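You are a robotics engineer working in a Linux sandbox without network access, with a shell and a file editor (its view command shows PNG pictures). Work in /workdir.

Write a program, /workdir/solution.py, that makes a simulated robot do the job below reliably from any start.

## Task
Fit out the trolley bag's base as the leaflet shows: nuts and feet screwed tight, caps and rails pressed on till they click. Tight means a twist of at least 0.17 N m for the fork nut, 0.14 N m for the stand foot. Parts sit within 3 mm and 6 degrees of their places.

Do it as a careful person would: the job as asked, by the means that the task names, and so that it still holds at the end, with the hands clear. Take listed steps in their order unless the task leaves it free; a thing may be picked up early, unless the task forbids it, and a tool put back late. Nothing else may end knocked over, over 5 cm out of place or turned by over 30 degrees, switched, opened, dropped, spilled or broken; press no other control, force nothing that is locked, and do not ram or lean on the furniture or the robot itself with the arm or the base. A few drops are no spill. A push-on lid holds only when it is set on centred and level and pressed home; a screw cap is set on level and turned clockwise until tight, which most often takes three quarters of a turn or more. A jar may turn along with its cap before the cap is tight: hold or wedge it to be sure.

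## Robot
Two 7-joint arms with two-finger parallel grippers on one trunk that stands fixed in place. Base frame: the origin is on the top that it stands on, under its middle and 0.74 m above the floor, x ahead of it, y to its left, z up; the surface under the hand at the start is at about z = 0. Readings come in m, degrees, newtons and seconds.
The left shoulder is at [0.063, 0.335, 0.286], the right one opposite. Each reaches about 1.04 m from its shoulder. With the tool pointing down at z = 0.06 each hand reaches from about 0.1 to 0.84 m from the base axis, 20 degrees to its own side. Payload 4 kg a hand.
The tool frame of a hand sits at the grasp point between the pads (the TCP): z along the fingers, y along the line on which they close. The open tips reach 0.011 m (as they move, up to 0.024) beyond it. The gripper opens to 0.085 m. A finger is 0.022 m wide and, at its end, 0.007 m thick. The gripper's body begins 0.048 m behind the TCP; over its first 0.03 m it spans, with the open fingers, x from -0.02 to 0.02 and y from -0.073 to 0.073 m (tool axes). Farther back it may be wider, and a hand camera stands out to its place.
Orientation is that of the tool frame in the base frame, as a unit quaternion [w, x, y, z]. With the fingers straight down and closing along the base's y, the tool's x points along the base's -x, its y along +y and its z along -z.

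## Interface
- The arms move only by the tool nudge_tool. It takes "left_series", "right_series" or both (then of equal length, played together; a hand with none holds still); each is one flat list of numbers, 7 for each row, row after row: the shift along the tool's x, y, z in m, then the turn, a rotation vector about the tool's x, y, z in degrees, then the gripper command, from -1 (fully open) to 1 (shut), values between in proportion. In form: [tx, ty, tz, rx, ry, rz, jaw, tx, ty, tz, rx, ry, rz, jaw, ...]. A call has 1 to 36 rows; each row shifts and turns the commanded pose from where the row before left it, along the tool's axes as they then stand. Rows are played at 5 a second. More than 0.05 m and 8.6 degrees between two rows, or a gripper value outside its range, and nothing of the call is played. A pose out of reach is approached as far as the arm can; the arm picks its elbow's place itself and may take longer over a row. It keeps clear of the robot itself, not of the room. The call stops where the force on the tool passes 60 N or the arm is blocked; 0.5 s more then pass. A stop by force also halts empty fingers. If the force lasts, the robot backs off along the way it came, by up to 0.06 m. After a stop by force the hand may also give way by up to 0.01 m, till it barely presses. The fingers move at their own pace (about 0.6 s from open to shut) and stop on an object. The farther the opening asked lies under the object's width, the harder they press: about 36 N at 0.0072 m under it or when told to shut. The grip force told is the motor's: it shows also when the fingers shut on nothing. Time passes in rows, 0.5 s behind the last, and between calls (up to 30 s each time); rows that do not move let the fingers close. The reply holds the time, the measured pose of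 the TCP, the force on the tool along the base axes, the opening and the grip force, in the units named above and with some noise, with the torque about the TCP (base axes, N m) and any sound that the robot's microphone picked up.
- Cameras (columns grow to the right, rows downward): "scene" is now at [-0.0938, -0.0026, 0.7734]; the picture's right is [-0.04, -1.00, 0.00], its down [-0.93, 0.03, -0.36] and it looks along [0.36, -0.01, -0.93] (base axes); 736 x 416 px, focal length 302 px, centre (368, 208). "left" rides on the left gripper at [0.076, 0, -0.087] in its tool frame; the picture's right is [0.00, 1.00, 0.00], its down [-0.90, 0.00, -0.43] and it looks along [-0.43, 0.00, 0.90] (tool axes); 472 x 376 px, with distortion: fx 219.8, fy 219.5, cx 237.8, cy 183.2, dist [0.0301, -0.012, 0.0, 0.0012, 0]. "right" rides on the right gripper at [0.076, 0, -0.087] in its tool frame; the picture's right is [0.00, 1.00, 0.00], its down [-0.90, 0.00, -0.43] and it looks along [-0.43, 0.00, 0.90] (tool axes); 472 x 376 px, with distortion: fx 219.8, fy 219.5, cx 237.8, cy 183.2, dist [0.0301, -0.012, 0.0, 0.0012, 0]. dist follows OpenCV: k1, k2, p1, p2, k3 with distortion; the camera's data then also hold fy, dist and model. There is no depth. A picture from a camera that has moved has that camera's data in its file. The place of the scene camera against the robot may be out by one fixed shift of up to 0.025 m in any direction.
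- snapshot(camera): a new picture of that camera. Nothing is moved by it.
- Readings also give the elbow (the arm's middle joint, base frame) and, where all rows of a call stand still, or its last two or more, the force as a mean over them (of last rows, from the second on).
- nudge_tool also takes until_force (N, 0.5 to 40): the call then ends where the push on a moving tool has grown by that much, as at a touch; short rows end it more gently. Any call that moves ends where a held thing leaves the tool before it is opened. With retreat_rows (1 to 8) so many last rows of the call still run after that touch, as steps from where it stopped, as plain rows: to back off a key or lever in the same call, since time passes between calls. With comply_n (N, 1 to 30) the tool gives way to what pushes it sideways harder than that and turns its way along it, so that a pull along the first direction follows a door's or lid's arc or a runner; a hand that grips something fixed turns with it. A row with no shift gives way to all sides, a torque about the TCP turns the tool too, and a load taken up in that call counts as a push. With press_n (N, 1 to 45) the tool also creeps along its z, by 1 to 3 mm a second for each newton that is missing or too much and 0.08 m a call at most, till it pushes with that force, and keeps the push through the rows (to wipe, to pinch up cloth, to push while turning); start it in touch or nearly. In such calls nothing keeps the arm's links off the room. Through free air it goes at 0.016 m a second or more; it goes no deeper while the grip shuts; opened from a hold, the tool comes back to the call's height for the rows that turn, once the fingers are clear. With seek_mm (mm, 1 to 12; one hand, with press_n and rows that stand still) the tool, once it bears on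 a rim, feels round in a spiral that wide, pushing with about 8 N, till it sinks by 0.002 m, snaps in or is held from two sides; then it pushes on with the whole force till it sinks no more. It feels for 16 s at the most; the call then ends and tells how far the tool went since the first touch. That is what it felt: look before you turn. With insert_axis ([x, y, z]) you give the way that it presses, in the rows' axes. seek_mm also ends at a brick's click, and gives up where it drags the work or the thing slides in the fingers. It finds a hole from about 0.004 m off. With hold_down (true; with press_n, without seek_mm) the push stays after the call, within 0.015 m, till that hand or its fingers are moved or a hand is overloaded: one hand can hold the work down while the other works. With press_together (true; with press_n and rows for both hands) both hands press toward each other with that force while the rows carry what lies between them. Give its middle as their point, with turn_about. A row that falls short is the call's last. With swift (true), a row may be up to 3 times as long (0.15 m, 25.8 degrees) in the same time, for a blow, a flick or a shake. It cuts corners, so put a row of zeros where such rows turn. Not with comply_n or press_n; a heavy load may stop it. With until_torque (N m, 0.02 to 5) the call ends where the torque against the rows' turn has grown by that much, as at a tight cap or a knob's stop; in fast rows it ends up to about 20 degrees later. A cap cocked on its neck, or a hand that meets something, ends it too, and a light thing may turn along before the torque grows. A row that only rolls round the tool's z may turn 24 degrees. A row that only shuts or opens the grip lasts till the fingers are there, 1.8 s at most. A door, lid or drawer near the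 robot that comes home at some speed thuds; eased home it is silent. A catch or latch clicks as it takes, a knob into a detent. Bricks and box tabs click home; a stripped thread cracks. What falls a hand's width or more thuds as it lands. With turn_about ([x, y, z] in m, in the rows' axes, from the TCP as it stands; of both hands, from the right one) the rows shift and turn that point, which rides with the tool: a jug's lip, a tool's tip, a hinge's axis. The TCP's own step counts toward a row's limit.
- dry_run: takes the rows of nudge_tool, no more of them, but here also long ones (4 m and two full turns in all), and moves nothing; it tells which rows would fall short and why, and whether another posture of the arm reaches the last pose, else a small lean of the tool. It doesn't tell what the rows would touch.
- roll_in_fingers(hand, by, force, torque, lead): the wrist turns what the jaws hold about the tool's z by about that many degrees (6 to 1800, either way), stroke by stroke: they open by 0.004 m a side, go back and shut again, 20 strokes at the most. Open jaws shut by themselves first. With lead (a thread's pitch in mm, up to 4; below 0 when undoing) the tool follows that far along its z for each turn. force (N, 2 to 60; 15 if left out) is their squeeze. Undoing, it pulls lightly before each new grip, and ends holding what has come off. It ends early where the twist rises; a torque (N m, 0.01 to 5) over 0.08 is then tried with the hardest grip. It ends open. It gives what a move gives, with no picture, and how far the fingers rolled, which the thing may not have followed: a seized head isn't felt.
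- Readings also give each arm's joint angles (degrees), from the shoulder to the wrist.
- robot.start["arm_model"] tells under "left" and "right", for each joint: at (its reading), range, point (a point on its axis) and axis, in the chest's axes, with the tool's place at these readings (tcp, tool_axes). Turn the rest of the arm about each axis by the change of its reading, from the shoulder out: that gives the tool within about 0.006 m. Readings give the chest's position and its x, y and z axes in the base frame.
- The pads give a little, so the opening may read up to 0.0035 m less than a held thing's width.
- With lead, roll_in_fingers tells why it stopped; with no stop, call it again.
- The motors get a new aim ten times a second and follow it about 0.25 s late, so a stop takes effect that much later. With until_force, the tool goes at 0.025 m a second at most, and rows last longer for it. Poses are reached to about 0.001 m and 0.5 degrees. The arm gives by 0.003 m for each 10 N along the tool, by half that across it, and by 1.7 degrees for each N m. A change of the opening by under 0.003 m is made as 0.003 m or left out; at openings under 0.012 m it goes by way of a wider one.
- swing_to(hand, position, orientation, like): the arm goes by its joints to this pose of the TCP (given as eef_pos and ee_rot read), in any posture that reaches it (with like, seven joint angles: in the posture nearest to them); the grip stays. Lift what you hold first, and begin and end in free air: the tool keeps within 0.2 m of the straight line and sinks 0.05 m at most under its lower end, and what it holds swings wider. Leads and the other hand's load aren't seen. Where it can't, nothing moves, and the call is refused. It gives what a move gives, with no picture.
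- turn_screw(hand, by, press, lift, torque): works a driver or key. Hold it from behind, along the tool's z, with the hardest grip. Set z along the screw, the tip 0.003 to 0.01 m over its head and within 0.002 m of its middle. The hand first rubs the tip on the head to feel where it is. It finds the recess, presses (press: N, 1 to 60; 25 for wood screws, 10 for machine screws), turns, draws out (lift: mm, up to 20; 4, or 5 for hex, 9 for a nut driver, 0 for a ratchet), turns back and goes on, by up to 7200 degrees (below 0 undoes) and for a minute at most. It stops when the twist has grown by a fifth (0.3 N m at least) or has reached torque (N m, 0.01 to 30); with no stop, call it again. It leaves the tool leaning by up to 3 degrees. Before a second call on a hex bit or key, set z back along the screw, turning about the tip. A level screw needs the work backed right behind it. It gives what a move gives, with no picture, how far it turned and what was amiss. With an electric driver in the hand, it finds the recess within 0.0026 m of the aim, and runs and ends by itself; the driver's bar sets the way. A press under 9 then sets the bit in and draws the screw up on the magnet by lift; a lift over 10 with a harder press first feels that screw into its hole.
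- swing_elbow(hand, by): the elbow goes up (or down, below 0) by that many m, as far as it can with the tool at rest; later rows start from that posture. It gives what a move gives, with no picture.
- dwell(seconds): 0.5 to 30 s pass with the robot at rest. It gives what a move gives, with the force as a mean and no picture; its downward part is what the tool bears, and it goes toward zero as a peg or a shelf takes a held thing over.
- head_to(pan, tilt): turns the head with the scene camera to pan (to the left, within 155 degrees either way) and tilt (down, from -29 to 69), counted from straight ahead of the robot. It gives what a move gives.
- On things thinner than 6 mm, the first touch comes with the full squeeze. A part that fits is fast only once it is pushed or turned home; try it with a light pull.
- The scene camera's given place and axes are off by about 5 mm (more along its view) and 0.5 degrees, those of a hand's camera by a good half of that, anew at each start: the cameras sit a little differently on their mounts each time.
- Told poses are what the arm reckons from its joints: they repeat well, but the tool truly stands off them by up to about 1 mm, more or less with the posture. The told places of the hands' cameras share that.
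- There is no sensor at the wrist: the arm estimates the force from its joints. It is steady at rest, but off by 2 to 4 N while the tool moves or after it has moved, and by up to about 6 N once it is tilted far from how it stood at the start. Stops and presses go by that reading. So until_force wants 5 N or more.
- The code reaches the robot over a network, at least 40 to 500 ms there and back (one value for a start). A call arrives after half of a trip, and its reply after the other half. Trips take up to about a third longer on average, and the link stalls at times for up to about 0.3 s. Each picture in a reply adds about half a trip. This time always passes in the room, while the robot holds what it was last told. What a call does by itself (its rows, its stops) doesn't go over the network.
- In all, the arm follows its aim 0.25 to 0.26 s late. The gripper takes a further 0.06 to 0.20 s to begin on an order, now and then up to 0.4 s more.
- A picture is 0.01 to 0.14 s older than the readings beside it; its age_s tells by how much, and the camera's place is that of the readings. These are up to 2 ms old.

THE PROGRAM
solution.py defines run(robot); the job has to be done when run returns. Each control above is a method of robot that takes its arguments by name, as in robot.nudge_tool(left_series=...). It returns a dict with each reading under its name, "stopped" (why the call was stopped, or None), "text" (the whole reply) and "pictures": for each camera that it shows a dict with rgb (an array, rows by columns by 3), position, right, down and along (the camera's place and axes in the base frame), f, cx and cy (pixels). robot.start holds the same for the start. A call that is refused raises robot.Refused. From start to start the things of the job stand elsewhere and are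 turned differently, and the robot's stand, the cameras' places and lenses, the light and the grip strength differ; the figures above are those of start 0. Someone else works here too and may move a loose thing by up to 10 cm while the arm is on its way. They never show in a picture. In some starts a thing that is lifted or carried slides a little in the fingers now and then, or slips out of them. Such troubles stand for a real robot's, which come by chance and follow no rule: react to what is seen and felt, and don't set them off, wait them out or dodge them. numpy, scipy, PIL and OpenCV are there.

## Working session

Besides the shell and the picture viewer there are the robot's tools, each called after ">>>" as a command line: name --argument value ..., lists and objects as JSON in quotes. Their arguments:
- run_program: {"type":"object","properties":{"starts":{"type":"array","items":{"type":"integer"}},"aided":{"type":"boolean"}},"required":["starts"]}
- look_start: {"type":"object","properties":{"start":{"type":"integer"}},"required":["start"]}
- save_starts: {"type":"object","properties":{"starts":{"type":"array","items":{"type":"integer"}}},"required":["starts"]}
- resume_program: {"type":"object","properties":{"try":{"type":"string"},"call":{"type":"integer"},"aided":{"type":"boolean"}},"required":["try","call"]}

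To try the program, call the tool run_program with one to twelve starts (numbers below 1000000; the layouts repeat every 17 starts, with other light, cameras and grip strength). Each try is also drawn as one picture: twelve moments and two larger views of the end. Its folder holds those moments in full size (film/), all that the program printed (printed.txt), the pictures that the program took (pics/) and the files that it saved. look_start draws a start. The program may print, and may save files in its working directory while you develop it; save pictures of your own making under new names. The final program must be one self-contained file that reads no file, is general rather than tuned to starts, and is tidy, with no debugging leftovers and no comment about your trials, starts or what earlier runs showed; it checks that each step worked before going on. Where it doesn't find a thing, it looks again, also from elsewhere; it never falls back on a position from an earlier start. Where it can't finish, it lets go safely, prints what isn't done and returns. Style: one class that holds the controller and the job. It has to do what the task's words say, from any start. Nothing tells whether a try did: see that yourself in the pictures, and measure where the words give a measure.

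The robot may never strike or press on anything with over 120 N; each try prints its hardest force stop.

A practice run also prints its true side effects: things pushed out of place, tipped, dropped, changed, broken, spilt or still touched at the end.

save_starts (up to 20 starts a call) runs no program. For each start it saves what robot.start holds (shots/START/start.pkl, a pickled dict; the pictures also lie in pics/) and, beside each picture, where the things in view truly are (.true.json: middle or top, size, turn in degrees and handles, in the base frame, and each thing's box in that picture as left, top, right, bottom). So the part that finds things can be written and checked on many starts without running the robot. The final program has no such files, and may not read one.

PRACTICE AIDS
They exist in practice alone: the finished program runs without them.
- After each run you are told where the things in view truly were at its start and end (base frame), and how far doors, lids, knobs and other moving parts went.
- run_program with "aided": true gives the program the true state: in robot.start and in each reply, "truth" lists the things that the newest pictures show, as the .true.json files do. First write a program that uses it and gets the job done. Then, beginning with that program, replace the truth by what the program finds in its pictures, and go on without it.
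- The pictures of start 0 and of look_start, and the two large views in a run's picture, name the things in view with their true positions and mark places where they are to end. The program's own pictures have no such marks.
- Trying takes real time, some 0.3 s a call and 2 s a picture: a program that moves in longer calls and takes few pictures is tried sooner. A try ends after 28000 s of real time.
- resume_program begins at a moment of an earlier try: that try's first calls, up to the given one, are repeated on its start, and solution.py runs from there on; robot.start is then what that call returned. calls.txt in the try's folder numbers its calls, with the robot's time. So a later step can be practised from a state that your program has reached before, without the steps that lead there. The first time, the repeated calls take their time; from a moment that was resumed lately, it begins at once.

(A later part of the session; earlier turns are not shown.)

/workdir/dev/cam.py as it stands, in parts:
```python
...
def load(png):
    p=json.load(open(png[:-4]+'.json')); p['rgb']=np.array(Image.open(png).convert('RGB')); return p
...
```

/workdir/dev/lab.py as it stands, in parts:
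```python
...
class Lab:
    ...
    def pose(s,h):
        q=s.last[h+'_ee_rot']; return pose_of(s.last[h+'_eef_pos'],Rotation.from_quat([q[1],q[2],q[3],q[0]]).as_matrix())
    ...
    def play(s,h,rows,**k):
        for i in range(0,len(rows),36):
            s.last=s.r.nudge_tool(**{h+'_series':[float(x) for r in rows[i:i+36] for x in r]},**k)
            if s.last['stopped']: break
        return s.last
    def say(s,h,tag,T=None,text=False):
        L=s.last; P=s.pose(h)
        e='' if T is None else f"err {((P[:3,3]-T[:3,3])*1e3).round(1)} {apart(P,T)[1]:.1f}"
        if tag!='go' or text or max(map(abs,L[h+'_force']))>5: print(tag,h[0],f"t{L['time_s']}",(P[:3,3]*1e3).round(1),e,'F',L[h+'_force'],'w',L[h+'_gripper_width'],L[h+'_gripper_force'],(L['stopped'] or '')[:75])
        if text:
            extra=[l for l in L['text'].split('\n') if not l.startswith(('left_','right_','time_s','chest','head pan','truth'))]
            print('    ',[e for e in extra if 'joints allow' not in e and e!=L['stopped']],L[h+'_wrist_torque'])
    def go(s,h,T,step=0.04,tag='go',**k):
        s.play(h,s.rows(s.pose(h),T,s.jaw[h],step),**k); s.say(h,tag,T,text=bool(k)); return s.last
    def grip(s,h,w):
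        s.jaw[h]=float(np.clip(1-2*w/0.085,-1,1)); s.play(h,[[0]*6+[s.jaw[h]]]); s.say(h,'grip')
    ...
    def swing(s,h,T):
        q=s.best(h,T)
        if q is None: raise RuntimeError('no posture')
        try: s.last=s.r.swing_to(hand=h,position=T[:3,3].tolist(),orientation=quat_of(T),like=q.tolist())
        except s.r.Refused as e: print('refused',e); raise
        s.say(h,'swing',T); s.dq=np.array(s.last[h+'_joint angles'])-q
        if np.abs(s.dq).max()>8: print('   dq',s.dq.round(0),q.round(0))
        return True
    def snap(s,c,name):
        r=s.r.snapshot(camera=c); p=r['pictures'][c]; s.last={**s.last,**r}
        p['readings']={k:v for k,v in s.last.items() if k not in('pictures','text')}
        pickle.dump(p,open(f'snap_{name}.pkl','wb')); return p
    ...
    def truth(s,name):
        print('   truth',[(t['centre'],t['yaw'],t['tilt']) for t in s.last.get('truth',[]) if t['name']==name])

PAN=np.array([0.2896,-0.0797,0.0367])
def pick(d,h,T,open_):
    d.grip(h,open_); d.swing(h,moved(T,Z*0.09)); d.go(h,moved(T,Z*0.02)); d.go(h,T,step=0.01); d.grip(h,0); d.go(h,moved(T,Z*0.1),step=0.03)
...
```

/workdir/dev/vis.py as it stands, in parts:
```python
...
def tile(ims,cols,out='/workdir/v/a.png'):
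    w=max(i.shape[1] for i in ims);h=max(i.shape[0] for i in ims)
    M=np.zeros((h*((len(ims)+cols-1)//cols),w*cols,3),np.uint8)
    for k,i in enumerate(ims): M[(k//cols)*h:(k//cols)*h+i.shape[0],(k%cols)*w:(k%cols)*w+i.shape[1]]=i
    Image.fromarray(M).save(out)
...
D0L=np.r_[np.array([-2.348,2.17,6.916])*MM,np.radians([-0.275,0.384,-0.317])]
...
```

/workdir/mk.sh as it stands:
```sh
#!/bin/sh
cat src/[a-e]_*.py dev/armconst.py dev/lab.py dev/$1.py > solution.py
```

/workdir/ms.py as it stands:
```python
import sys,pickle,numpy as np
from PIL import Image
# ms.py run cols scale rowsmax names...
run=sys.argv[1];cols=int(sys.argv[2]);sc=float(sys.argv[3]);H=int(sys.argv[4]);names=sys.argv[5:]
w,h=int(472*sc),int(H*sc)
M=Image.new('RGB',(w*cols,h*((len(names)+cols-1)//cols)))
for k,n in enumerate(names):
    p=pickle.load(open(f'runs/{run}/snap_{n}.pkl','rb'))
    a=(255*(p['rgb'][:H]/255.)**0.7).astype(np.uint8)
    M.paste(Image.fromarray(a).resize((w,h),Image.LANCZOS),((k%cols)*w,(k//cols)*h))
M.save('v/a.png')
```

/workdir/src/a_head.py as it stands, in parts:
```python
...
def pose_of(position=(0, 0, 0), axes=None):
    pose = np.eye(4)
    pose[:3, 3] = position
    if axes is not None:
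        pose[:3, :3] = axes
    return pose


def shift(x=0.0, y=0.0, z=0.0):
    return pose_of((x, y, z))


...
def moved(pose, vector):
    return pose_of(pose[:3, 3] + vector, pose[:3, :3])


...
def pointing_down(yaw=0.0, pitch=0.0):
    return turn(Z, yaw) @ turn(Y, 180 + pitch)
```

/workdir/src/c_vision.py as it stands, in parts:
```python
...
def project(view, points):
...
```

```bash
cd /workdir && head -30 runs/012_start0/printed.txt | cut -c1-220; python3 ms.py 012_start0 3 0.9 376 rail_held rail_hover rail_touch rail_done handle0 handle1 handle_held handle_hover handle_done
```

```text
grip l t1.2 [543.1  -5.3 285.4]  F [0.0, 0.1, 0.0] w 0.0403 0.1 
swing l t5.0 [391.8 210.  124.9] err [-0.2  0.  -0.1] 0.3 F [-0.1, 0.3, 0.2] w 0.0403 0.1 
grip l t8.5 [391.8 210.6  34.9]  F [-1.0, 0.2, 0.4] w 0.0178 35.7 
   truth [([0.392, 0.21, 0.116], 79.0, 0), ([0.349, 0.311, 0.016], -23.0, 9)]
swing l t13.7 [322.8 -37.7 132.4] err [ 0.2 -0.  -0.3] 0.3 F [-1.8, -0.7, -0.9] w 0.0178 35.6 
   truth [([0.323, -0.037, 0.056], 90.0, 0), ([0.349, 0.311, 0.016], -23.0, 9)]
go l t16.9 [322.2 -37.7  65.6] err [-0.4 -0.   6.9] 0.3 F [-1.8, 0.6, 0.4] w 0.0178 36.0 stopped in row 6 (left hand): the force on the tool changed by as much as w
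     [] [0.06, -0.32, 0.05]
   truth [([0.323, -0.038, 0.047], 90.0, 0), ([0.349, 0.311, 0.016], -23.0, 9)]
go l t18.5 [322.4 -38.   65.6] err [ 0.2 -0.3  8. ] 0.0 F [-1.2, 0.3, 0.6] w 0.0178 35.7 stopped in row 4 (left hand): the force on the tool changed by as much as w
     [] [0.12, -0.14, 0.09]
   truth [([0.323, -0.038, 0.047], 90.0, 0), ([0.349, 0.311, 0.016], -23.0, 9)]
go l t20.1 [322.3 -37.9  65.6] err [-0.1  0.1  8. ] 0.0 F [-1.2, 0.3, 0.1] w 0.0178 35.7 stopped in row 4 (left hand): the force on the tool changed by as much as w
     [] [0.07, -0.01, 0.06]
   truth [([0.323, -0.038, 0.047], 90.0, 0), ([0.349, 0.311, 0.016], -23.0, 9)]
go l t21.7 [322.3 -38.   65.6] err [ 0.  -0.1  8. ] 0.0 F [-0.4, 0.4, -0.1] w 0.0178 35.8 stopped in row 4 (left hand): the force on the tool changed by as much as w
     [] [0.17, -0.02, -0.06]
   truth [([0.323, -0.038, 0.047], 90.0, 0), ([0.349, 0.311, 0.016], -23.0, 9)]
go l t23.3 [322.4 -38.1  65.6] err [ 0.1 -0.1  8. ] 0.0 F [-1.1, 0.4, -0.3] w 0.0178 35.9 stopped in row 4 (left hand): the force on the tool changed by as much as w
     [] [0.12, -0.07, -0.03]
   truth [([0.323, -0.038, 0.047], 90.0, 0), ([0.349, 0.311, 0.016], -23.0, 9)]
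grip l t24.7 [322.4 -38.1  65.5]  F [-0.8, 0.4, -1.2] w 0.0399 0.1 
   truth [([0.323, -0.038, 0.047], 90.0, 0), ([0.349, 0.311, 0.016], -23.0, 9)]
swing l t32.0 [350.  299.9 249.7] err [ 0.  -0.1 -0.3] 0.2 F [-0.1, -0.9, -0.1] w 0.0399 0.1 
swing r t37.3 [ 448.3 -284.4  112. ] err [-0.1 -0.1 -0.3] 0.2 F [-0.8, -0.2, -0.5] w 0.0851 0.1 
swing r t40.8 [ 457.4 -259.2  100.7] err [-0.3 -0.2 -0.2] 0.2 F [1.1, -1.4, 1.6] w 0.0851 0.0 
grip r t42.3 [ 457.2 -259.3  100.5]  F [1.0, -1.4, 1.6] w 0.0451 0.1 
swing r t55.3 [ 441.9 -302.1  139. ] err [-0.1 -0.1  0. ] 0.1 F [1.9, 0.0, 3.9] w 0.0451 0.0 
grip r t58.8 [ 441.8 -302.5   48.4]  F [-0.9, -1.5, 2.4] w 0.0196 36.2 
   truth [([0.443, -0.302, 0.127], 163.0, 0)]
```

View /workdir/v/a.png

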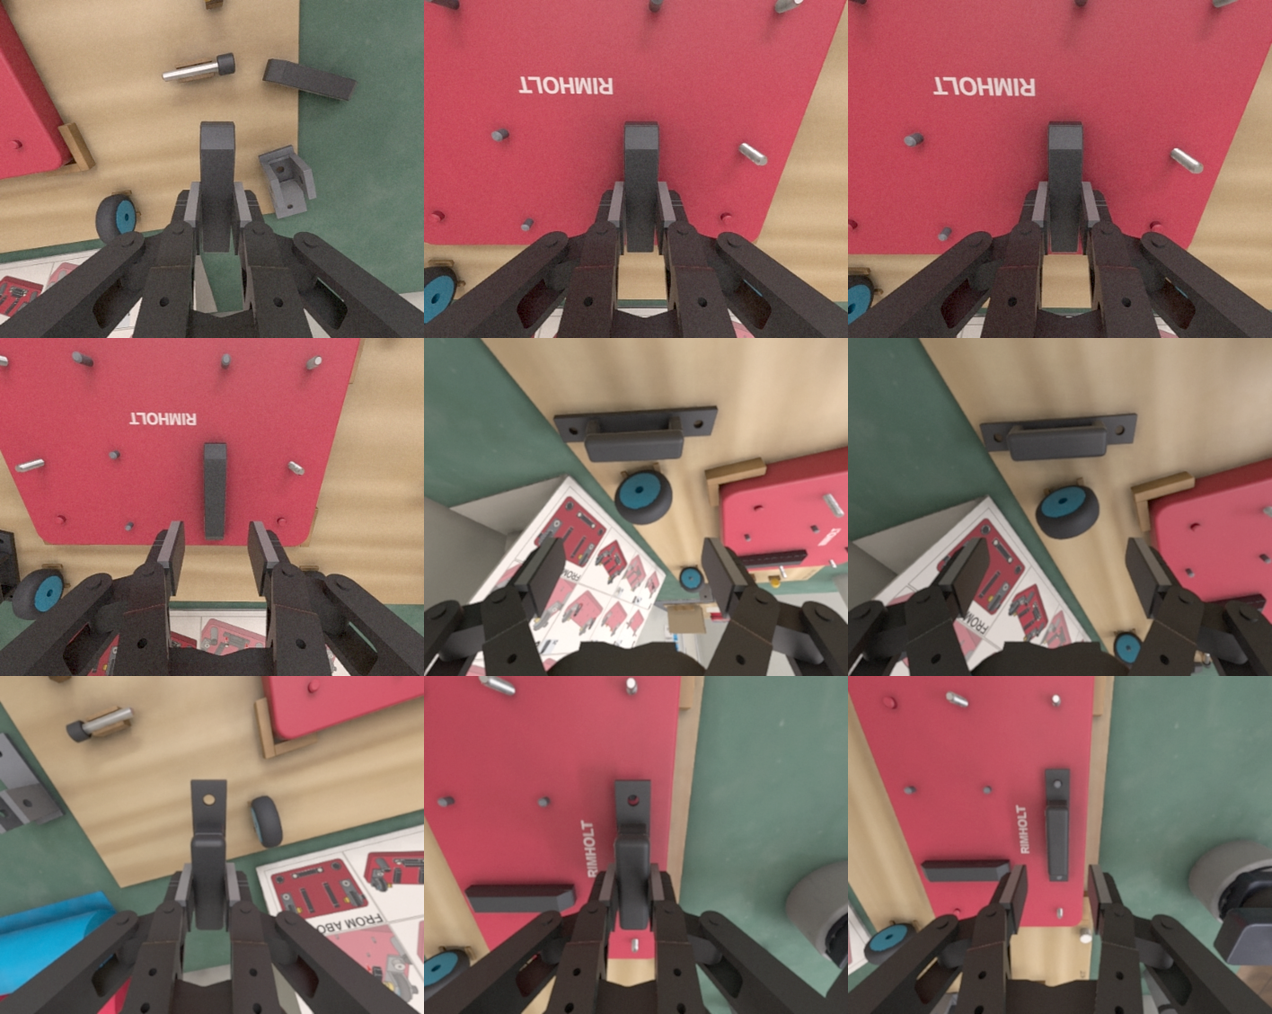

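```bash
cd /workdir && tail -4 runs/012_start0/calls.txt; cat > dev/e9.py <<'E'
def run(robot):
    d=Lab(robot); h='right'
    d.swing(h,shift(0.35,-0.4,0.25)@pointing_down(-60))
    h='left'
    R=pose_of(PAN+[0.033,0.042,0]); T=R@shift(0,0,0.026)@pointing_down(0)
    d.grip(h,0.04); d.swing(h,moved(T,Z*0.07)); d.go(h,moved(T,Z*0.003),step=0.02); d.grip(h,0)
    for f in (12,18,24,30):
        d.play(h,[[0]*6+[1]]*5,press_n=f); d.say(h,f'press{f}',text=True); d.snap(h,'rail_p'); d.truth('skid rail')
        if 'heard' in d.last['text']: break
    d.grip(h,0.04); d.go(h,moved(d.pose(h),Z*0.06)); d.snap(h,'rail_done'); d.truth('skid rail')
    # handle cap
    C=shift(0.187,0.1,0.009); G=shift(0,0,0.026)@pointing_down(-60)
    pick(d,h,C@G,0.035); d.snap(h,'hc_held'); d.truth('handle cap')
    C=pose_of(PAN+[-0.066,0.048,0.005]); G=shift(0,0,0.026)@pointing_down(-90); T=C@G
    d.swing(h,moved(T,Z*0.07)); d.go(h,moved(T,Z*0.014),step=0.02); d.snap(h,'hc_hover'); d.truth('handle cap')
    d.go(h,moved(T,-Z*0.004),step=0.003,until_force=6); d.snap(h,'hc_touch'); d.truth('handle cap')
    for f in (10,15,20,25,30):
        d.play(h,[[0]*6+[1]]*5,press_n=f); d.say(h,f'press{f}',T,text=True); d.snap(h,'hc_p'); d.truth('handle cap')
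        if 'heard' in d.last['text']: break
    d.grip(h,0.03); d.go(h,moved(d.pose(h),Z*0.06)); d.snap(h,'hc_done'); d.truth('handle cap')
    # foot
    F=shift(0.235,-0.288,0.009); G=shift(0,0,0.052)@pointing_down(-60)
    d.go(h,moved(d.pose(h),Z*0.06))
    pick(d,h,F@G,0.055); d.snap(h,'foot_held'); d.truth('stand foot')
    F=pose_of(PAN+[-0.066,-0.108,0]); G=shift(0,0,0.052)@pointing_down(-60); T=F@G
    d.swing(h,moved(T,Z*0.07)); d.go(h,moved(T,Z*0.016),step=0.02); d.snap(h,'foot_hover'); d.truth('stand foot')
    d.go(h,moved(T,-Z*0.004),step=0.003,until_force=6); d.say(h,'touch',T); d.snap(h,'foot_touch'); d.truth('stand foot')
    print(d.last['left_joint angles'],d.last.get("left joints allow a turn about the tool's z of"))
    for k in range(4):
        d.last=robot.roll_in_fingers(hand=h,by=720,force=15,torque=0.2,lead=1.0); d.say(h,'roll',T,text=True); d.snap(h,f'foot_r{k}'); d.truth('stand foot')
        if 'torque' in (d.last['stopped'] or ''): break
E
./mk.sh e9
```

```text
41 81.1 s nudge_tool
42 82.1 s nudge_tool
43 82.3 s snapshot
44 83.4 s nudge_tool
```

>>> resume_program --try "012_start0" --call 44 --aided true

```text
start 0: the program ran to its end; ended at 340 s after 62 calls; force stops 0; side effects: none; picture: runs/013_start0/film.png
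truly, at the start (base frame, m): grab handle middle [0.442, -0.302, 0.026], turned 163.0 degrees; wheel fork middle [0.461, 0.282, 0.033], turned 100.0 degrees; trolley wheel middle [0.455, 0.085, 0.037], turned -29.0 degrees; axle pin middle [0.32, 0.208, 0.027], turned -180.0 degrees; wheel fork middle [0.341, -0.495, 0.024], turned -87.0 degrees; trolley wheel middle [0.455, -0.245, 0.037], turned -29.0 degrees; axle pin middle [0.321, -0.367, 0.027], turned 0.0 degrees; fork nut middle [0.061, 0.093, 0.008], turned 124.0 degrees; axle cap middle [0.267, 0.23, 0.026], turned 180.0 degrees; skid rail middle [0.392, 0.21, 0.018], turned 79.0 degrees; stand foot middle [0.06, 0.215, 0.031], turned -76.0 degrees; handle cap middle [0.187, 0.1, 0.016], turned 127.0 degrees; axle cap middle [0.267, -0.39, 0.026], turned 0.0 degrees; skid rail middle [0.349, 0.311, 0.016], turned -23.0 degrees; stand foot middle [0.235, -0.288, 0.04], turned -95.0 degrees; handle cap middle [0.227, -0.356, 0.016], turned -14.0 degrees
truly, at the end (base frame, m): grab handle middle [0.225, -0.079, 0.054], turned -90.0 degrees; wheel fork middle [0.461, 0.282, 0.033], turned 100.0 degrees; trolley wheel middle [0.455, 0.085, 0.037], turned -13.0 degrees; axle pin middle [0.321, 0.207, 0.027], turned -180.0 degrees; wheel fork middle [0.341, -0.495, 0.024], turned -87.0 degrees; trolley wheel middle [0.455, -0.245, 0.037], turned -13.0 degrees; axle pin middle [0.321, -0.367, 0.027], turned 0.0 degrees; fork nut middle [0.061, 0.093, 0.008], turned 124.0 degrees; axle cap middle [0.267, 0.23, 0.026], turned 180.0 degrees; skid rail middle [0.324, -0.037, 0.046], turned 90.0 degrees; stand foot middle [0.06, 0.215, 0.031], turned -76.0 degrees; handle cap middle [0.225, -0.032, 0.05],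 turned 105.0 degrees; fork nut middle [0.175, -0.522, 0.008], turned -86.0 degrees; axle cap middle [0.267, -0.39, 0.026], turned 0.0 degrees; skid rail middle [0.349, 0.311, 0.016], turned -23.0 degrees; stand foot middle [0.225, -0.188, 0.068], turned -92.0 degrees
05], 105.0, 0), ([0.227, -0.356, 0.016], -14.0, 0)]
grip l t157.4 [223.5 -32.9  66.9]  F [-0.5, 0.2, 1.6] w 0.0304 0.1 
   truth [([0.224, -0.032, 0.05], 105.0, 0), ([0.227, -0.356, 0.016], -14.0, 0)]
grip l t161.0 [223.1 -32.1 174.6]  F [0.4, 1.6, 0.5] w 0.0556 0.1 
swing l t177.4 [ 234.8 -288.   150.7] err [-0.2  0.  -0.3] 0.2 F [0.4, 2.4, 0.4] w 0.0556 0.0 
grip l t181.2 [ 234.9 -287.9   61.7]  F [-1.0, 0.8, 0.9] w 0.0315 35.9 
   truth [([0.06, 0.215, 0.031], -76.0, 0), ([0.236, -0.288, 0.139], -95.0, 1)]
swing l t185.2 [ 223.9 -187.4  158.8] err [0.3 0.3 0.1] 0.2 F [-0.2, 1.2, 0.6] w 0.0315 35.9 
   truth [([0.06, 0.215, 0.031], -76.0, 0), ([0.224, -0.187, 0.083], -95.0, 1)]
go l t188.6 [ 223.6 -187.7   93.9] err [-0.  -0.   9.2] 0.1 F [-0.4, 1.0, 0.1] w 0.0315 35.9 stopped in row 7 (left hand): the force on the tool changed by as much as w
     [] [-0.09, -0.03, 0.21]
touch l t188.6 [ 223.6 -187.7   93.9] err [-0.  -0.   5.2] 0.1 F [-0.4, 1.0, 0.1] w 0.0315 35.9 stopped in row 7 (left hand): the force on the tool changed by as much as w
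   truth [([0.06, 0.215, 0.031], -76.0, 0), ([0.224, -0.188, 0.072], -95.0, 0)]
[56.9, 47.1, -27.7, 82.2, 24.0, 56.4, 149.6] [50.0, -360.0]
roll l t247.8 [ 225.1 -188.1   92.7] err [ 1.5 -0.4  4. ] 1.1 F [0.5, 0.0, 0.2] w 0.0473 0.0 
     ['fingers rolled: 720.0', 'strokes: 5'] [0.09, 0.06, 0.16]
   truth [([0.06, 0.215, 0.031], -76.0, 0), ([0.225, -0.188, 0.07], -93.0, 0)]
roll l t315.4 [ 224.1 -187.9   92.6] err [ 0.5 -0.2  3.9] 63.4 F [1.0, 0.0, -0.4] w 0.0469 0.1 the twist at the wrist rose to the torque asked for
     ['fingers rolled: 682.0', 'strokes: 6', 'stopped: the twist at the wrist rose to the torque asked for'] [0.09, -0.07, 0.04]
   truth [([0.06, 0.215, 0.031], -76.0, 0), ([0.225, -0.187, 0.068], -90.0, 0)]
roll l t327.5 [ 224.2 -187.9   92.7] err [ 0.6 -0.2  4. ] 60.5 F [-0.5, 0.1, 0.2] w 0.0458 0.2 the twist at the wrist rose to the torque asked for
     ['fingers rolled: 1.0', 'strokes: 2', 'stopped: the twist at the wrist rose to the torque asked for'] [0.19, 0.01, -0.04]
   truth [([0.06, 0.215, 0.031], -76.0, 0), ([0.225, -0.188, 0.068], -93.0, 0)]
roll l t339.5 [ 224.5 -188.    92.7] err [ 0.9 -0.3  4. ] 57.9 F [-1.8, 0.9, 0.8] w 0.0458 0.1 the twist at the wrist rose to the torque asked for
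     ['fingers rolled: 2.0', 'strokes: 2', 'stopped: the twist at the wrist rose to the torque asked for'] [0.08, -0.34, 0.09]
   truth [([0.06, 0.215, 0.031], -76.0, 0), ([0.225, -0.188, 0.068], -92.0, 0)]
```

```bash
cd /workdir && head -42 runs/013_start0/printed.txt | cut -c1-200; python3 ms.py 013_start0 3 0.9 300 rail_p hc_held hc_hover hc_touch hc_p hc_done foot_held foot_hover foot_r3
```

```text
swing r t98.2 [ 350.3 -400.   249.8] err [ 0.3  0.  -0.2] 0.3 F [-1.7, 0.0, 1.3] w 0.0357 0.1 
grip l t99.0 [350.2 299.5 249.6]  F [0.0, -0.5, 0.0] w 0.0399 0.1 
swing l t105.0 [322.4 -38.1 132.9] err [-0.2 -0.4  0.2] 0.3 F [-1.0, 0.4, 0.9] w 0.0399 0.1 
grip l t107.5 [323.4 -37.4  65.4]  F [-0.4, 0.3, 1.0] w 0.0178 35.6 
press12 l t109.2 [323.6 -37.7  64.7]  F [-1.4, 1.7, 12.1] w 0.0178 35.9 
     [] [0.06, -0.16, 0.22]
   truth [([0.324, -0.038, 0.047], 90.0, 0), ([0.349, 0.311, 0.016], -23.0, 9)]
press18 l t111.1 [323.2 -37.9  63.7]  F [-3.6, 4.0, 19.0] w 0.0178 35.7 
     ['heard: snap'] [0.06, 0.19, 0.36]
   truth [([0.323, -0.038, 0.046], 90.0, 0), ([0.349, 0.311, 0.016], -23.0, 9)]
press24 l t113.0 [323.3 -38.   63.7]  F [-4.2, 5.0, 23.0] w 0.0178 36.5 
     [] [0.1, 0.22, 0.37]
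   truth [([0.323, -0.038, 0.046], 90.0, 0), ([0.349, 0.311, 0.016], -23.0, 9)]
press30 l t114.9 [323.4 -38.1  63.7]  F [-5.3, 6.5, 29.4] w 0.0178 35.6 
     [] [0.14, 0.25, 0.37]
   truth [([0.323, -0.038, 0.046], 90.0, 0), ([0.349, 0.311, 0.016], -23.0, 9)]
grip l t116.8 [323.3 -37.7  63.7]  F [-0.6, 0.5, 0.6] w 0.0399 0.1 
   truth [([0.323, -0.038, 0.046], 90.0, 0), ([0.349, 0.311, 0.016], -23.0, 9)]
grip l t119.0 [323.  -37.8 109.6]  F [0.0, -0.7, -0.4] w 0.0353 0.1 
swing l t121.7 [186.9 100.5 125.4] err [-0.1  0.5  0.4] 0.3 F [0.3, 0.2, 1.1] w 0.0353 0.0 
grip l t125.0 [186.8 100.6  36.1]  F [1.3, 1.3, 1.4] w 0.0168 35.7 
   truth [([0.188, 0.099, 0.114], 128.0, 0), ([0.227, -0.356, 0.016], -14.0, 0)]
swing l t143.3 [223.5 -31.2 138.2] err [-0.1  0.5  0.5] 0.3 F [-0.5, 0.6, 0.3] w 0.0168 35.4 
   truth [([0.224, -0.032, 0.061], 98.0, 0), ([0.227, -0.356, 0.016], -14.0, 0)]
go l t146.2 [223.7 -31.9  77.6] err [ 0.1 -0.2 13.9] 0.2 F [-0.7, -0.4, 1.1] w 0.0168 35.7 stopped in row 4 (left hand): the force on the tool changed by as much as w
     [] [0.25, -0.11, 0.06]
   truth [([0.224, -0.033, 0.058], 98.0, 0), ([0.227, -0.356, 0.016], -14.0, 0)]
press10 l t148.1 [223.8 -32.4  71.1] err [ 0.2 -0.7  3.4] 0.2 F [-1.3, 3.2, 10.5] w 0.0168 35.5 
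     [] [0.08, 0.06, 0.02]
   truth [([0.225, -0.033, 0.051], 98.0, 0), ([0.227, -0.356, 0.016], -14.0, 0)]
press15 l t149.9 [223.7 -32.   70.3] err [ 0.1 -0.3  2.6] 0.2 F [-2.3, 4.2, 14.9] w 0.0168 35.7 
     ['heard: snap'] [0.25, -0.06, -0.02]
   truth [([0.224, -0.033, 0.05], 99.0, 0), ([0.227, -0.356, 0.016], -14.0, 0)]
press20 l t151.8 [223.8 -32.   70. ] err [ 0.2 -0.3  2.3] 0.2 F [-2.7, 5.2, 19.3] w 0.0168 36.3 
     [] [0.25, -0.09, 0.0]
   truth [([0.224, -0.033, 0.05], 100.0, 0), ([0.227, -0.356, 0.016], -14.0, 0)]
press25 l t153.8 [223.8 -32.6  67. ] err [ 0.2 -0.9 -0.7] 0.2 F [-2.7, 6.3, 26.2] w 0.0164 35.5 
     [] [0.29, 0.08, 0.0]
   truth [([0.224, -0.033, 0.05], 105.0, 0), ([0.227, -0.356, 0.016], -14.0, 0)]
press30 l t155.7 [223.8 -32.7  67. ] err [ 0.2 -1.  -0.7] 0.2 F [-3.1, 7.0, 28.7] w 0.0164 35.8 
     [] [0.29, 0.08, 0.0]
   truth [([0.225, -0.033, 0.05], 105.0, 0), ([0.227, -0.356, 0.016], -14.0, 0)]
```

View /workdir/v/a.png

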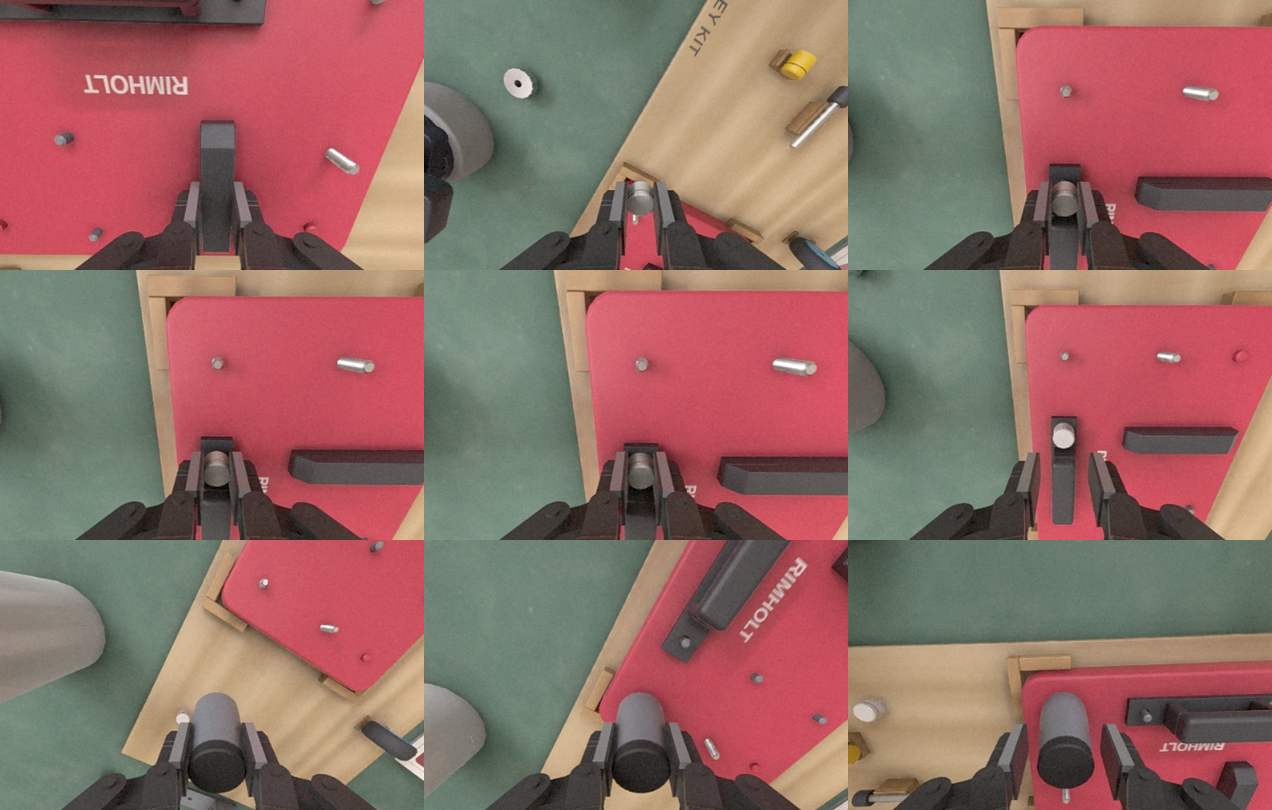

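```bash
cd /workdir && python3 - <<'E'
import pickle,numpy as np
from PIL import Image
M=Image.new('RGB',(736*2,416*3))
for k,s in enumerate([3,4,8,11,13,16]):
    st=pickle.load(open(f'shots/{s}/start.pkl','rb'))
    M.paste(Image.fromarray(st['pictures']['scene']['rgb']),((k%2)*736,(k//2)*416))
M.save('v/a.png')
for s in range(17):
    st=pickle.load(open(f'shots/{s}/start.pkl','rb'))
    print(s,st['left_eef_pos'],st['right_eef_pos'],st['left_joint angles'],st['right_joint angles'],st['head pan, tilt'])
E
```

```text
0 [0.5429, -0.0051, 0.2854] [0.4029, -0.4112, 0.3268] [28.5, 41.6, -15.2, 50.9, 10.0, 88.6, 139.9] [53.2, 22.6, 93.4, 98.0, -22.7, 84.0, -137.0] [-2.1, 68.8]
1 [0.5433, 0.0093, 0.2912] [0.439, -0.4208, 0.2659] [27.4, 40.1, -14.2, 52.4, 9.1, 88.4, 141.3] [40.6, 28.9, 81.1, 100.4, -29.3, 76.6, -133.2] [-14.8, 63.2]
2 [0.4563, -0.0597, 0.3639] [0.4054, -0.4286, 0.3363] [39.7, 36.2, -11.8, 45.8, 7.0, 98.5, 131.8] [48.9, 21.8, 91.0, 95.5, -21.9, 85.2, -135.8] [-3.9, 60.4]
3 [0.3904, 0.4906, 0.3567] [0.3757, 0.0174, 0.3478] [-2.4, 7.5, 27.7, 90.0, -3.5, 83.4, -149.7] [50.2, 21.7, 4.2, 71.9, -1.6, 86.5, 133.7] [9.7, 63.2]
4 [0.42, 0.346, 0.3535] [0.3759, -0.0118, 0.362] [121.5, -45.7, 68.1, 92.4, 43.2, 103.7, 131.0] [46.4, 18.5, 2.1, 73.9, -0.7, 87.6, 135.6] [9.9, 64.7]
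5 [0.4411, 0.1312, 0.2707] [0.3737, -0.268, 0.3473] [4.4, 21.5, -32.6, 90.5, 12.2, 71.2, 140.8] [119.1, -30.5, 72.9, 99.4, 29.0, 90.4, 131.5] [-8.9, 63.6]
6 [0.4456, 0.1127, 0.2657] [0.4915, -0.2311, 0.3115] [8.4, 23.4, -30.4, 88.3, 12.2, 71.6, 139.4] [-23.8, 29.4, -59.9, 81.6, 25.3, 83.3, 144.3] [-5.2, 65.0]
7 [0.445, 0.1152, 0.2723] [0.4665, -0.34, 0.2796] [1.9, 25.0, -40.6, 87.7, 16.8, 73.5, 135.7] [46.0, 24.3, 68.7, 95.7, -23.3, 76.1, -153.2] [4.6, 64.5]
8 [0.4041, 0.2205, 0.3436] [0.4988, -0.3351, 0.244] [-39.1, 24.6, -82.9, 90.9, 24.7, 86.2, 135.1] [-22.8, 24.4, -31.9, 91.6, 13.7, 68.0, 168.1] [14.6, 66.3]
9 [0.4462, 0.1108, 0.2753] [0.498, -0.2895, 0.3114] [12.2, 22.3, -25.0, 87.0, 9.7, 72.9, 141.6] [-34.2, 31.9, -66.7, 82.1, 29.2, 84.7, 148.0] [1.2, 63.8]
10 [0.5402, 0.0607, 0.3078] [0.458, -0.2931, 0.3251] [17.4, 36.4, -25.2, 58.2, 14.6, 88.1, 141.4] [-44.0, 34.2, -84.0, 87.4, 34.0, 88.7, 140.3] [-6.5, 62.8]
11 [0.4277, 0.1688, 0.3342] [0.5022, -0.2073, 0.2571] [-1.1, 15.3, -32.6, 86.2, 8.3, 80.8, 148.1] [-18.6, 33.6, -56.7, 85.7, 28.4, 76.1, 139.5] [12.1, 68.8]
12 [0.5001, 0.2134, 0.2754] [0.4407, -0.1341, 0.2993] [-16.8, 29.8, -51.0, 84.3, 23.5, 76.9, 144.4] [1.4, 20.8, -36.5, 86.8, 12.5, 76.3, 141.1] [10.2, 63.8]
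13 [0.4584, 0.0367, 0.364] [0.242, -0.7587, 0.296] [33.6, 25.6, -4.6, 63.0, 1.9, 91.4, 142.2] [-78.2, 23.3, -16.6, 80.2, 6.6, 77.4, -118.7] [-0.9, 64.0]
14 [0.4599, 0.6221, 0.3025] [0.3756, 0.0099, 0.2585] [-21.5, 26.7, 24.5, 74.1, -10.9, 81.4, -134.8] [46.4, 23.5, -0.7, 85.9, 0.3, 70.7, 132.8] [9.4, 60.1]
15 [0.4292, 0.1653, 0.2849] [0.4396, -0.1355, 0.3026] [0.9, 17.2, -30.6, 92.9, 9.1, 72.4, 146.9] [1.1, 20.7, -36.9, 86.4, 12.6, 77.1, 141.1] [28.0, 65.5]
16 [0.4419, 0.1275, 0.3221] [0.4055, -0.2185, 0.3598] [-1.7, 22.4, -44.0, 82.3, 15.7, 81.5, 137.4] [-36.5, 19.6, -74.7, 87.9, 18.9, 86.8, 141.6] [13.5, 62.4]
```

View /workdir/v/a.png

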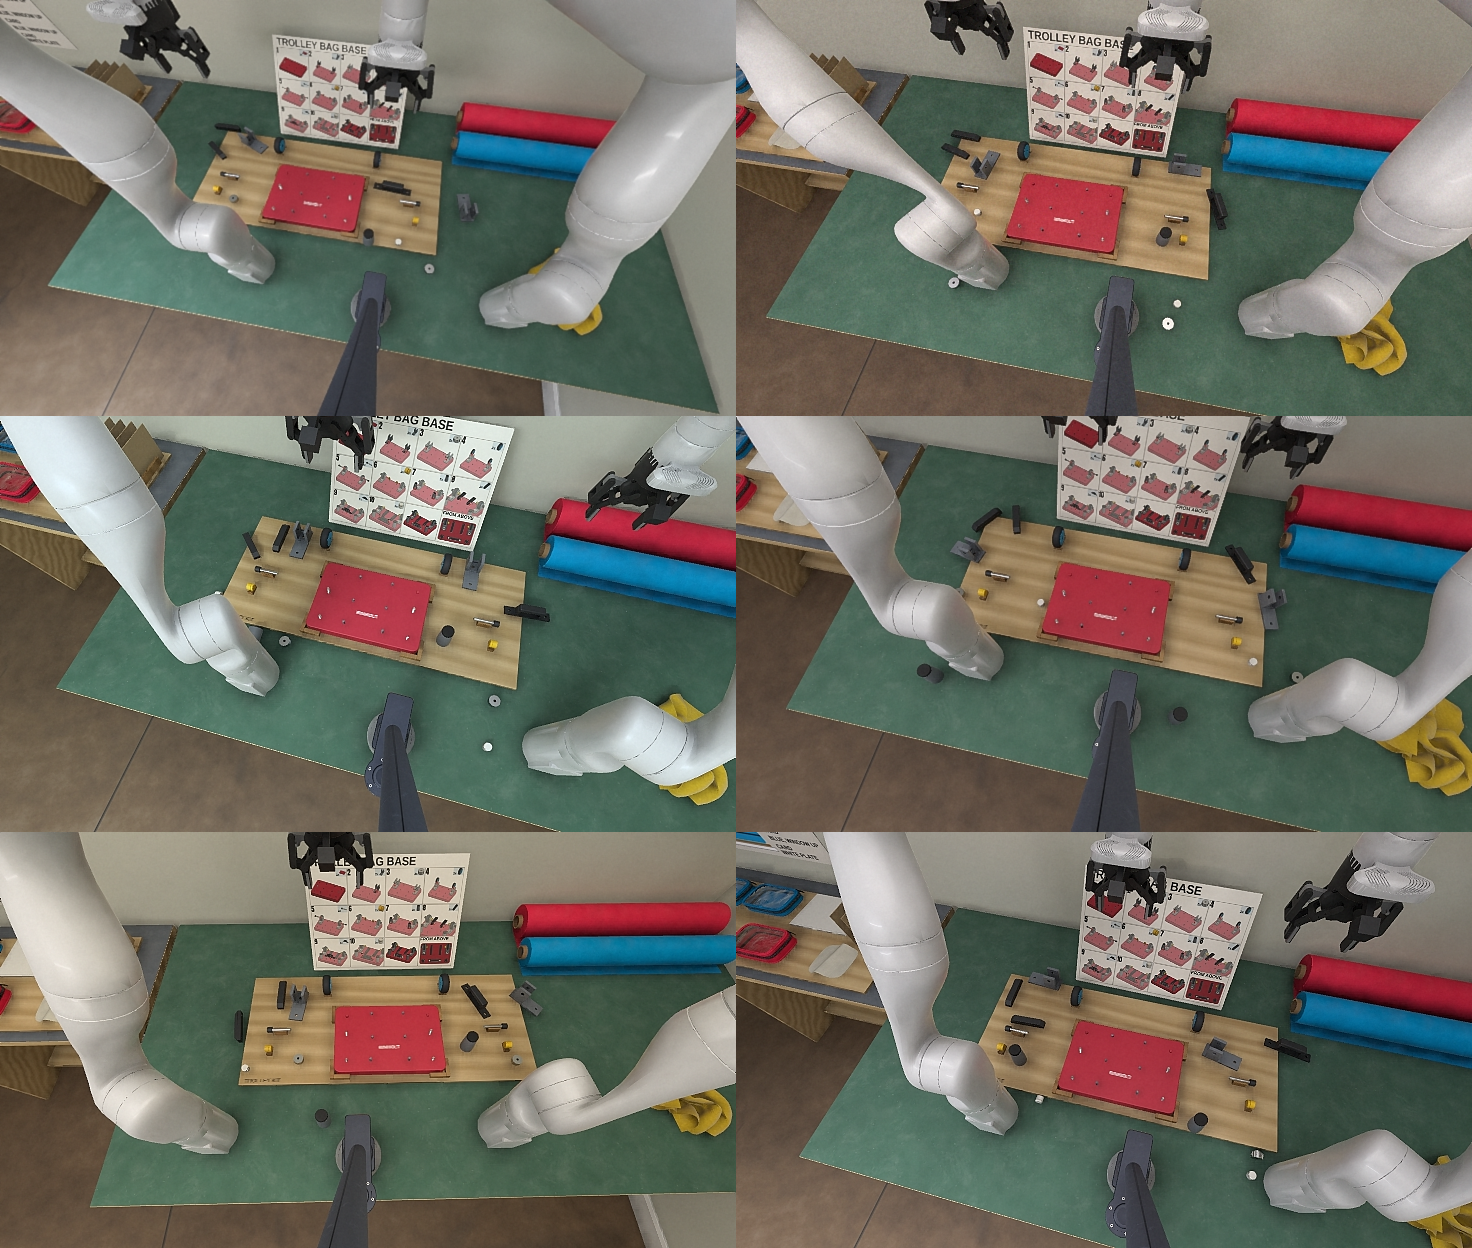

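```bash
cd /workdir && cat dev/m3.py dev/m4.py dev/m5.py | head -90; ls runs/00[3-7]_start0/*.pkl | xargs -n1 basename | tr '\n' ' '; ls runs/00[3-7]_start0 -d; for r in 003 004 006 007; do echo $r; ls runs/${r}_start0/*.pkl | xargs -n1 basename | sed 's/snap_//;s/.pkl//' | tr '\n' ' '; echo; done
```

```text
exec(open('/workdir/dev/vis.py').read())
views=[snap('004_start0',f'fork{n}',D0L) for n in range(5)]+[snap('003_start0','p6',D0L)]
def fork(L,W,t,c0,c1,ci,co,H,h1,r1,h2,r2,ax,az,ar,a0,a1,b0,b1,rh):
    P=[box(-L,L,-W,W,0,t),box(c0,c1,ci,co,t,H),box(c0,c1,-co,-ci,t,H),box(a0,a1,-ci,ci,t,rh),box(b0,b1,-ci,ci,t,rh)]
    R=[ring((h1,0,t),Z,r1),ring((h2,0,t),Z,r2)]+[ring((ax,y,az),Y*s,ar) for y,s in ((co,1),(ci,-1),(-co,-1),(-ci,1))]
    return make_shape(P,R)
x,sh,po=measure(fork,dict(L=47,W=19,t=5,c0=5,c1=41,ci=11.5,co=19,H=48,h1=-33,r1=3.4,h2=23,r2=4.4,ax=23,az=33,ar=4.4,a0=5,a1=9,b0=37,b1=41,rh=10),shift(0.461,0.282,0.0085)@turn(Z,190),views)
exec(open('/workdir/dev/vis.py').read())
r='006_start0'
def crop(n,c,half,delta=D0L,size=360):
    v=snap(r,n,delta); p=project(v,c)[0]; d=np.linalg.norm(v.pose[:3,3]-c); h=half/d*220
    M=np.array([[2*h/size,0,p[0]-h],[0,2*h/size,p[1]-h]])
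    return cv2.warpAffine((255*(v.rgb/255.)**0.6).astype(np.uint8),M,(size,size),flags=cv2.INTER_CUBIC|cv2.WARP_INVERSE_MAP)
ims=[]
for nm,c,half in [('pin',[0.32,0.208,0.027],0.042),('ac',[0.267,0.23,0.026],0.022),('hc',[0.187,0.1,0.016],0.018),('nut',[0.061,0.093,0.008],0.02),('rail',[0.392,0.21,0.018],0.055),('wh',[0.455,0.085,0.037],0.042),('foot',[0.235,-0.288,0.04],0.045)]:
    for k in range(4):
        if os.path.exists(f'runs/{r}/snap_{nm}{k}.pkl'): ims.append(crop(f'{nm}{k}',np.array(c),half,None if nm=='foot' else D0L))
tile(ims,5)
exec(open('/workdir/dev/vis.py').read())
r='006_start0'
DR=calib([snap(r,f'cal{k}') for k in range(4)])
V=lambda nm,ks,D=D0L,r=r:[snap(r,f'{nm}{k}',D) for k in ks]
ims=[]
def M(tag,*a,**k):
    print('--',tag); x,sh,po=measure(*a,**k); ims.extend(overlay(v,[(sh,po)],size=300) for v in a[3][:2]); print(po[:3,3])
M('acap',lambda R,L,c,r:make_shape([lathe([(R,0),(R,L-c),(R-c,L)])],[ring((0,0,0),-Z,r)]),dict(R=9,L=16,c=1.5,r=4.2),shift(0.267,0.238,0.026)@turn(X,90),V('ac',range(2))+[snap('003_start0','p7',D0L),snap('003_start0','p8',D0L)],dof='zt')
M('rail',lambda L,W,H,l,h:make_shape([np.vstack([box(-L,L,-W,W,0,h),box(-l,l,-W,W,H,H)])]),dict(L=46,W=9,H=17,l=38,h=11),shift(0.392,0.21,0.0085)@turn(Z,169),V('rail',range(4)))
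M('wheel',lambda R,W,b,a,c,w,hub,r:make_shape([lathe([(hub,-W),(b,-c),(a,-w),(R,0),(a,w),(b,c),(hub,W)],sides=48)],[ring((0,0,s*W),Z*s,q) for s in (1,-1) for q in (r,hub)]),dict(R=28,W=10.5,b=24,c=9.5,a=27,w=6,hub=19,r=4.5),shift(0.455,0.085,0.037)@turn(X,90),V('wh',range(3)),dof='zt')
M('foot',lambda R,r,H:make_shape([lathe([(R,0),(r,H)])]),dict(R=17,r=13,H=62),shift(0.235,-0.288,0.009),V('foot',range(2),DR))
M('hcap',lambda R,L,c:make_shape([lathe([(R,0),(R,L-c),(R-c,L)])]),dict(R=8.5,L=14,c=1),shift(0.187,0.1,0.009),V('hc',[1])+[snap('003_start0','p2',D0L),snap('004_start0','cal8',D0L)])
M('handle',lambda L,W,t,hx,hr,l,w,b,H,c,p0,p1,pw:make_shape([box(-L,L,-W,W,0,t),rounded_box(l,w,2,[(c,b),(0,b+c),(0,H-c),(c,H)]),box(p0,p1,-pw,pw,t,b),box(-p1,-p0,-pw,pw,t,b)],[ring((s*hx,0,t),Z,hr) for s in (1,-1)]),dict(L=60,W=11,t=5,hx=48,hr=3.6,l=34,w=9,b=22,H=34,c=1.5,p0=25,p1=33,pw=7),shift(0.442,-0.302,0.009)@turn(Z,163),V('han',[2,1,0,3],DR,'004_start0'))
tile(ims,6)
snap_leaf00.pkl snap_leaf01.pkl snap_leaf10.pkl snap_leaf11.pkl snap_leaf20.pkl snap_leaf21.pkl snap_p0.pkl snap_p1.pkl snap_p2.pkl snap_p3.pkl snap_p4.pkl snap_p5.pkl snap_p6.pkl snap_p7.pkl snap_p8.pkl snap_cal0.pkl snap_cal1.pkl snap_cal2.pkl snap_cal3.pkl snap_cal4.pkl snap_cal5.pkl snap_cal6.pkl snap_cal7.pkl snap_cal8.pkl snap_foot0.pkl snap_foot1.pkl snap_fork0.pkl snap_fork1.pkl snap_fork2.pkl snap_fork3.pkl snap_fork4.pkl snap_han0.pkl snap_han1.pkl snap_han2.pkl snap_han3.pkl snap_hc0.pkl snap_hc1.pkl snap_nut0.pkl snap_nut1.pkl snap_pin0.pkl snap_pin1.pkl snap_pin2.pkl snap_cal0.pkl snap_cal1.pkl snap_cal2.pkl snap_cal3.pkl snap_foot1.pkl snap_pin0.pkl snap_ac0.pkl snap_ac1.pkl snap_cal0.pkl snap_cal1.pkl snap_cal2.pkl snap_cal3.pkl snap_foot0.pkl snap_foot1.pkl snap_hand0.pkl snap_hand1.pkl snap_hand2.pkl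 snap_hand3.pkl snap_hc1.pkl snap_nut1.pkl snap_own0.pkl snap_own30.pkl snap_pin0.pkl snap_pin1.pkl snap_pin2.pkl snap_rail0.pkl snap_rail1.pkl snap_rail2.pkl snap_rail3.pkl snap_wh0.pkl snap_wh1.pkl snap_wh2.pkl snap_fork_done.pkl snap_fork_down.pkl snap_fork_hover.pkl snap_fork_hover_r.pkl snap_nut_down_r.pkl snap_nut_hover.pkl snap_nut_hover_r.pkl snap_nut_roll0.pkl snap_nut_roll1.pkl snap_nut_roll2.pkl runs/003_start0
runs/004_start0
runs/005_start0
runs/006_start0
runs/007_start0
003
leaf00 leaf01 leaf10 leaf11 leaf20 leaf21 p0 p1 p2 p3 p4 p5 p6 p7 p8 
004
cal0 cal1 cal2 cal3 cal4 cal5 cal6 cal7 cal8 foot0 foot1 fork0 fork1 fork2 fork3 fork4 han0 han1 han2 han3 hc0 hc1 nut0 nut1 pin0 pin1 pin2 
006
ac0 ac1 cal0 cal1 cal2 cal3 foot0 foot1 hand0 hand1 hand2 hand3 hc1 nut1 own0 own30 pin0 pin1 pin2 rail0 rail1 rail2 rail3 wh0 wh1 wh2 
007
fork_done fork_down fork_hover fork_hover_r nut_down_r nut_hover nut_hover_r nut_roll0 nut_roll1 nut_roll2 
```

```bash
cd /workdir && cat > dev/m8.py <<'E'
exec(open('/workdir/dev/vis.py').read())
def crop(r,n,c,half,delta=D0L,size=480):
    v=snap(r,n,delta); p=project(v,c)[0]; d=np.linalg.norm(v.pose[:3,3]-c); h=half/d*220
    M=np.array([[2*h/size,0,p[0]-h],[0,2*h/size,p[1]-h]])
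    return cv2.warpAffine((255*(v.rgb/255.)**0.55).astype(np.uint8),M,(size,size),flags=cv2.INTER_CUBIC|cv2.WARP_INVERSE_MAP)
ims=[crop('012_start0',n,np.array([0.442,-0.302,0.025]),0.075,None) for n in ('handle0','handle1')]
ims+=[crop('013_start0','foot_r3',np.array([0.224,-0.1,0.05]),0.06)]
ims+=[crop('006_start0',n,np.array([0.30,0.215,0.022]),0.055) for n in ('pin0','pin1','pin2','ac0','ac1')]
ims+=[crop('006_start0','wh1',np.array([0.455,0.085,0.03]),0.045)]
tile(ims,3)
E
python3 dev/m8.py
```

```text
(no output)
```

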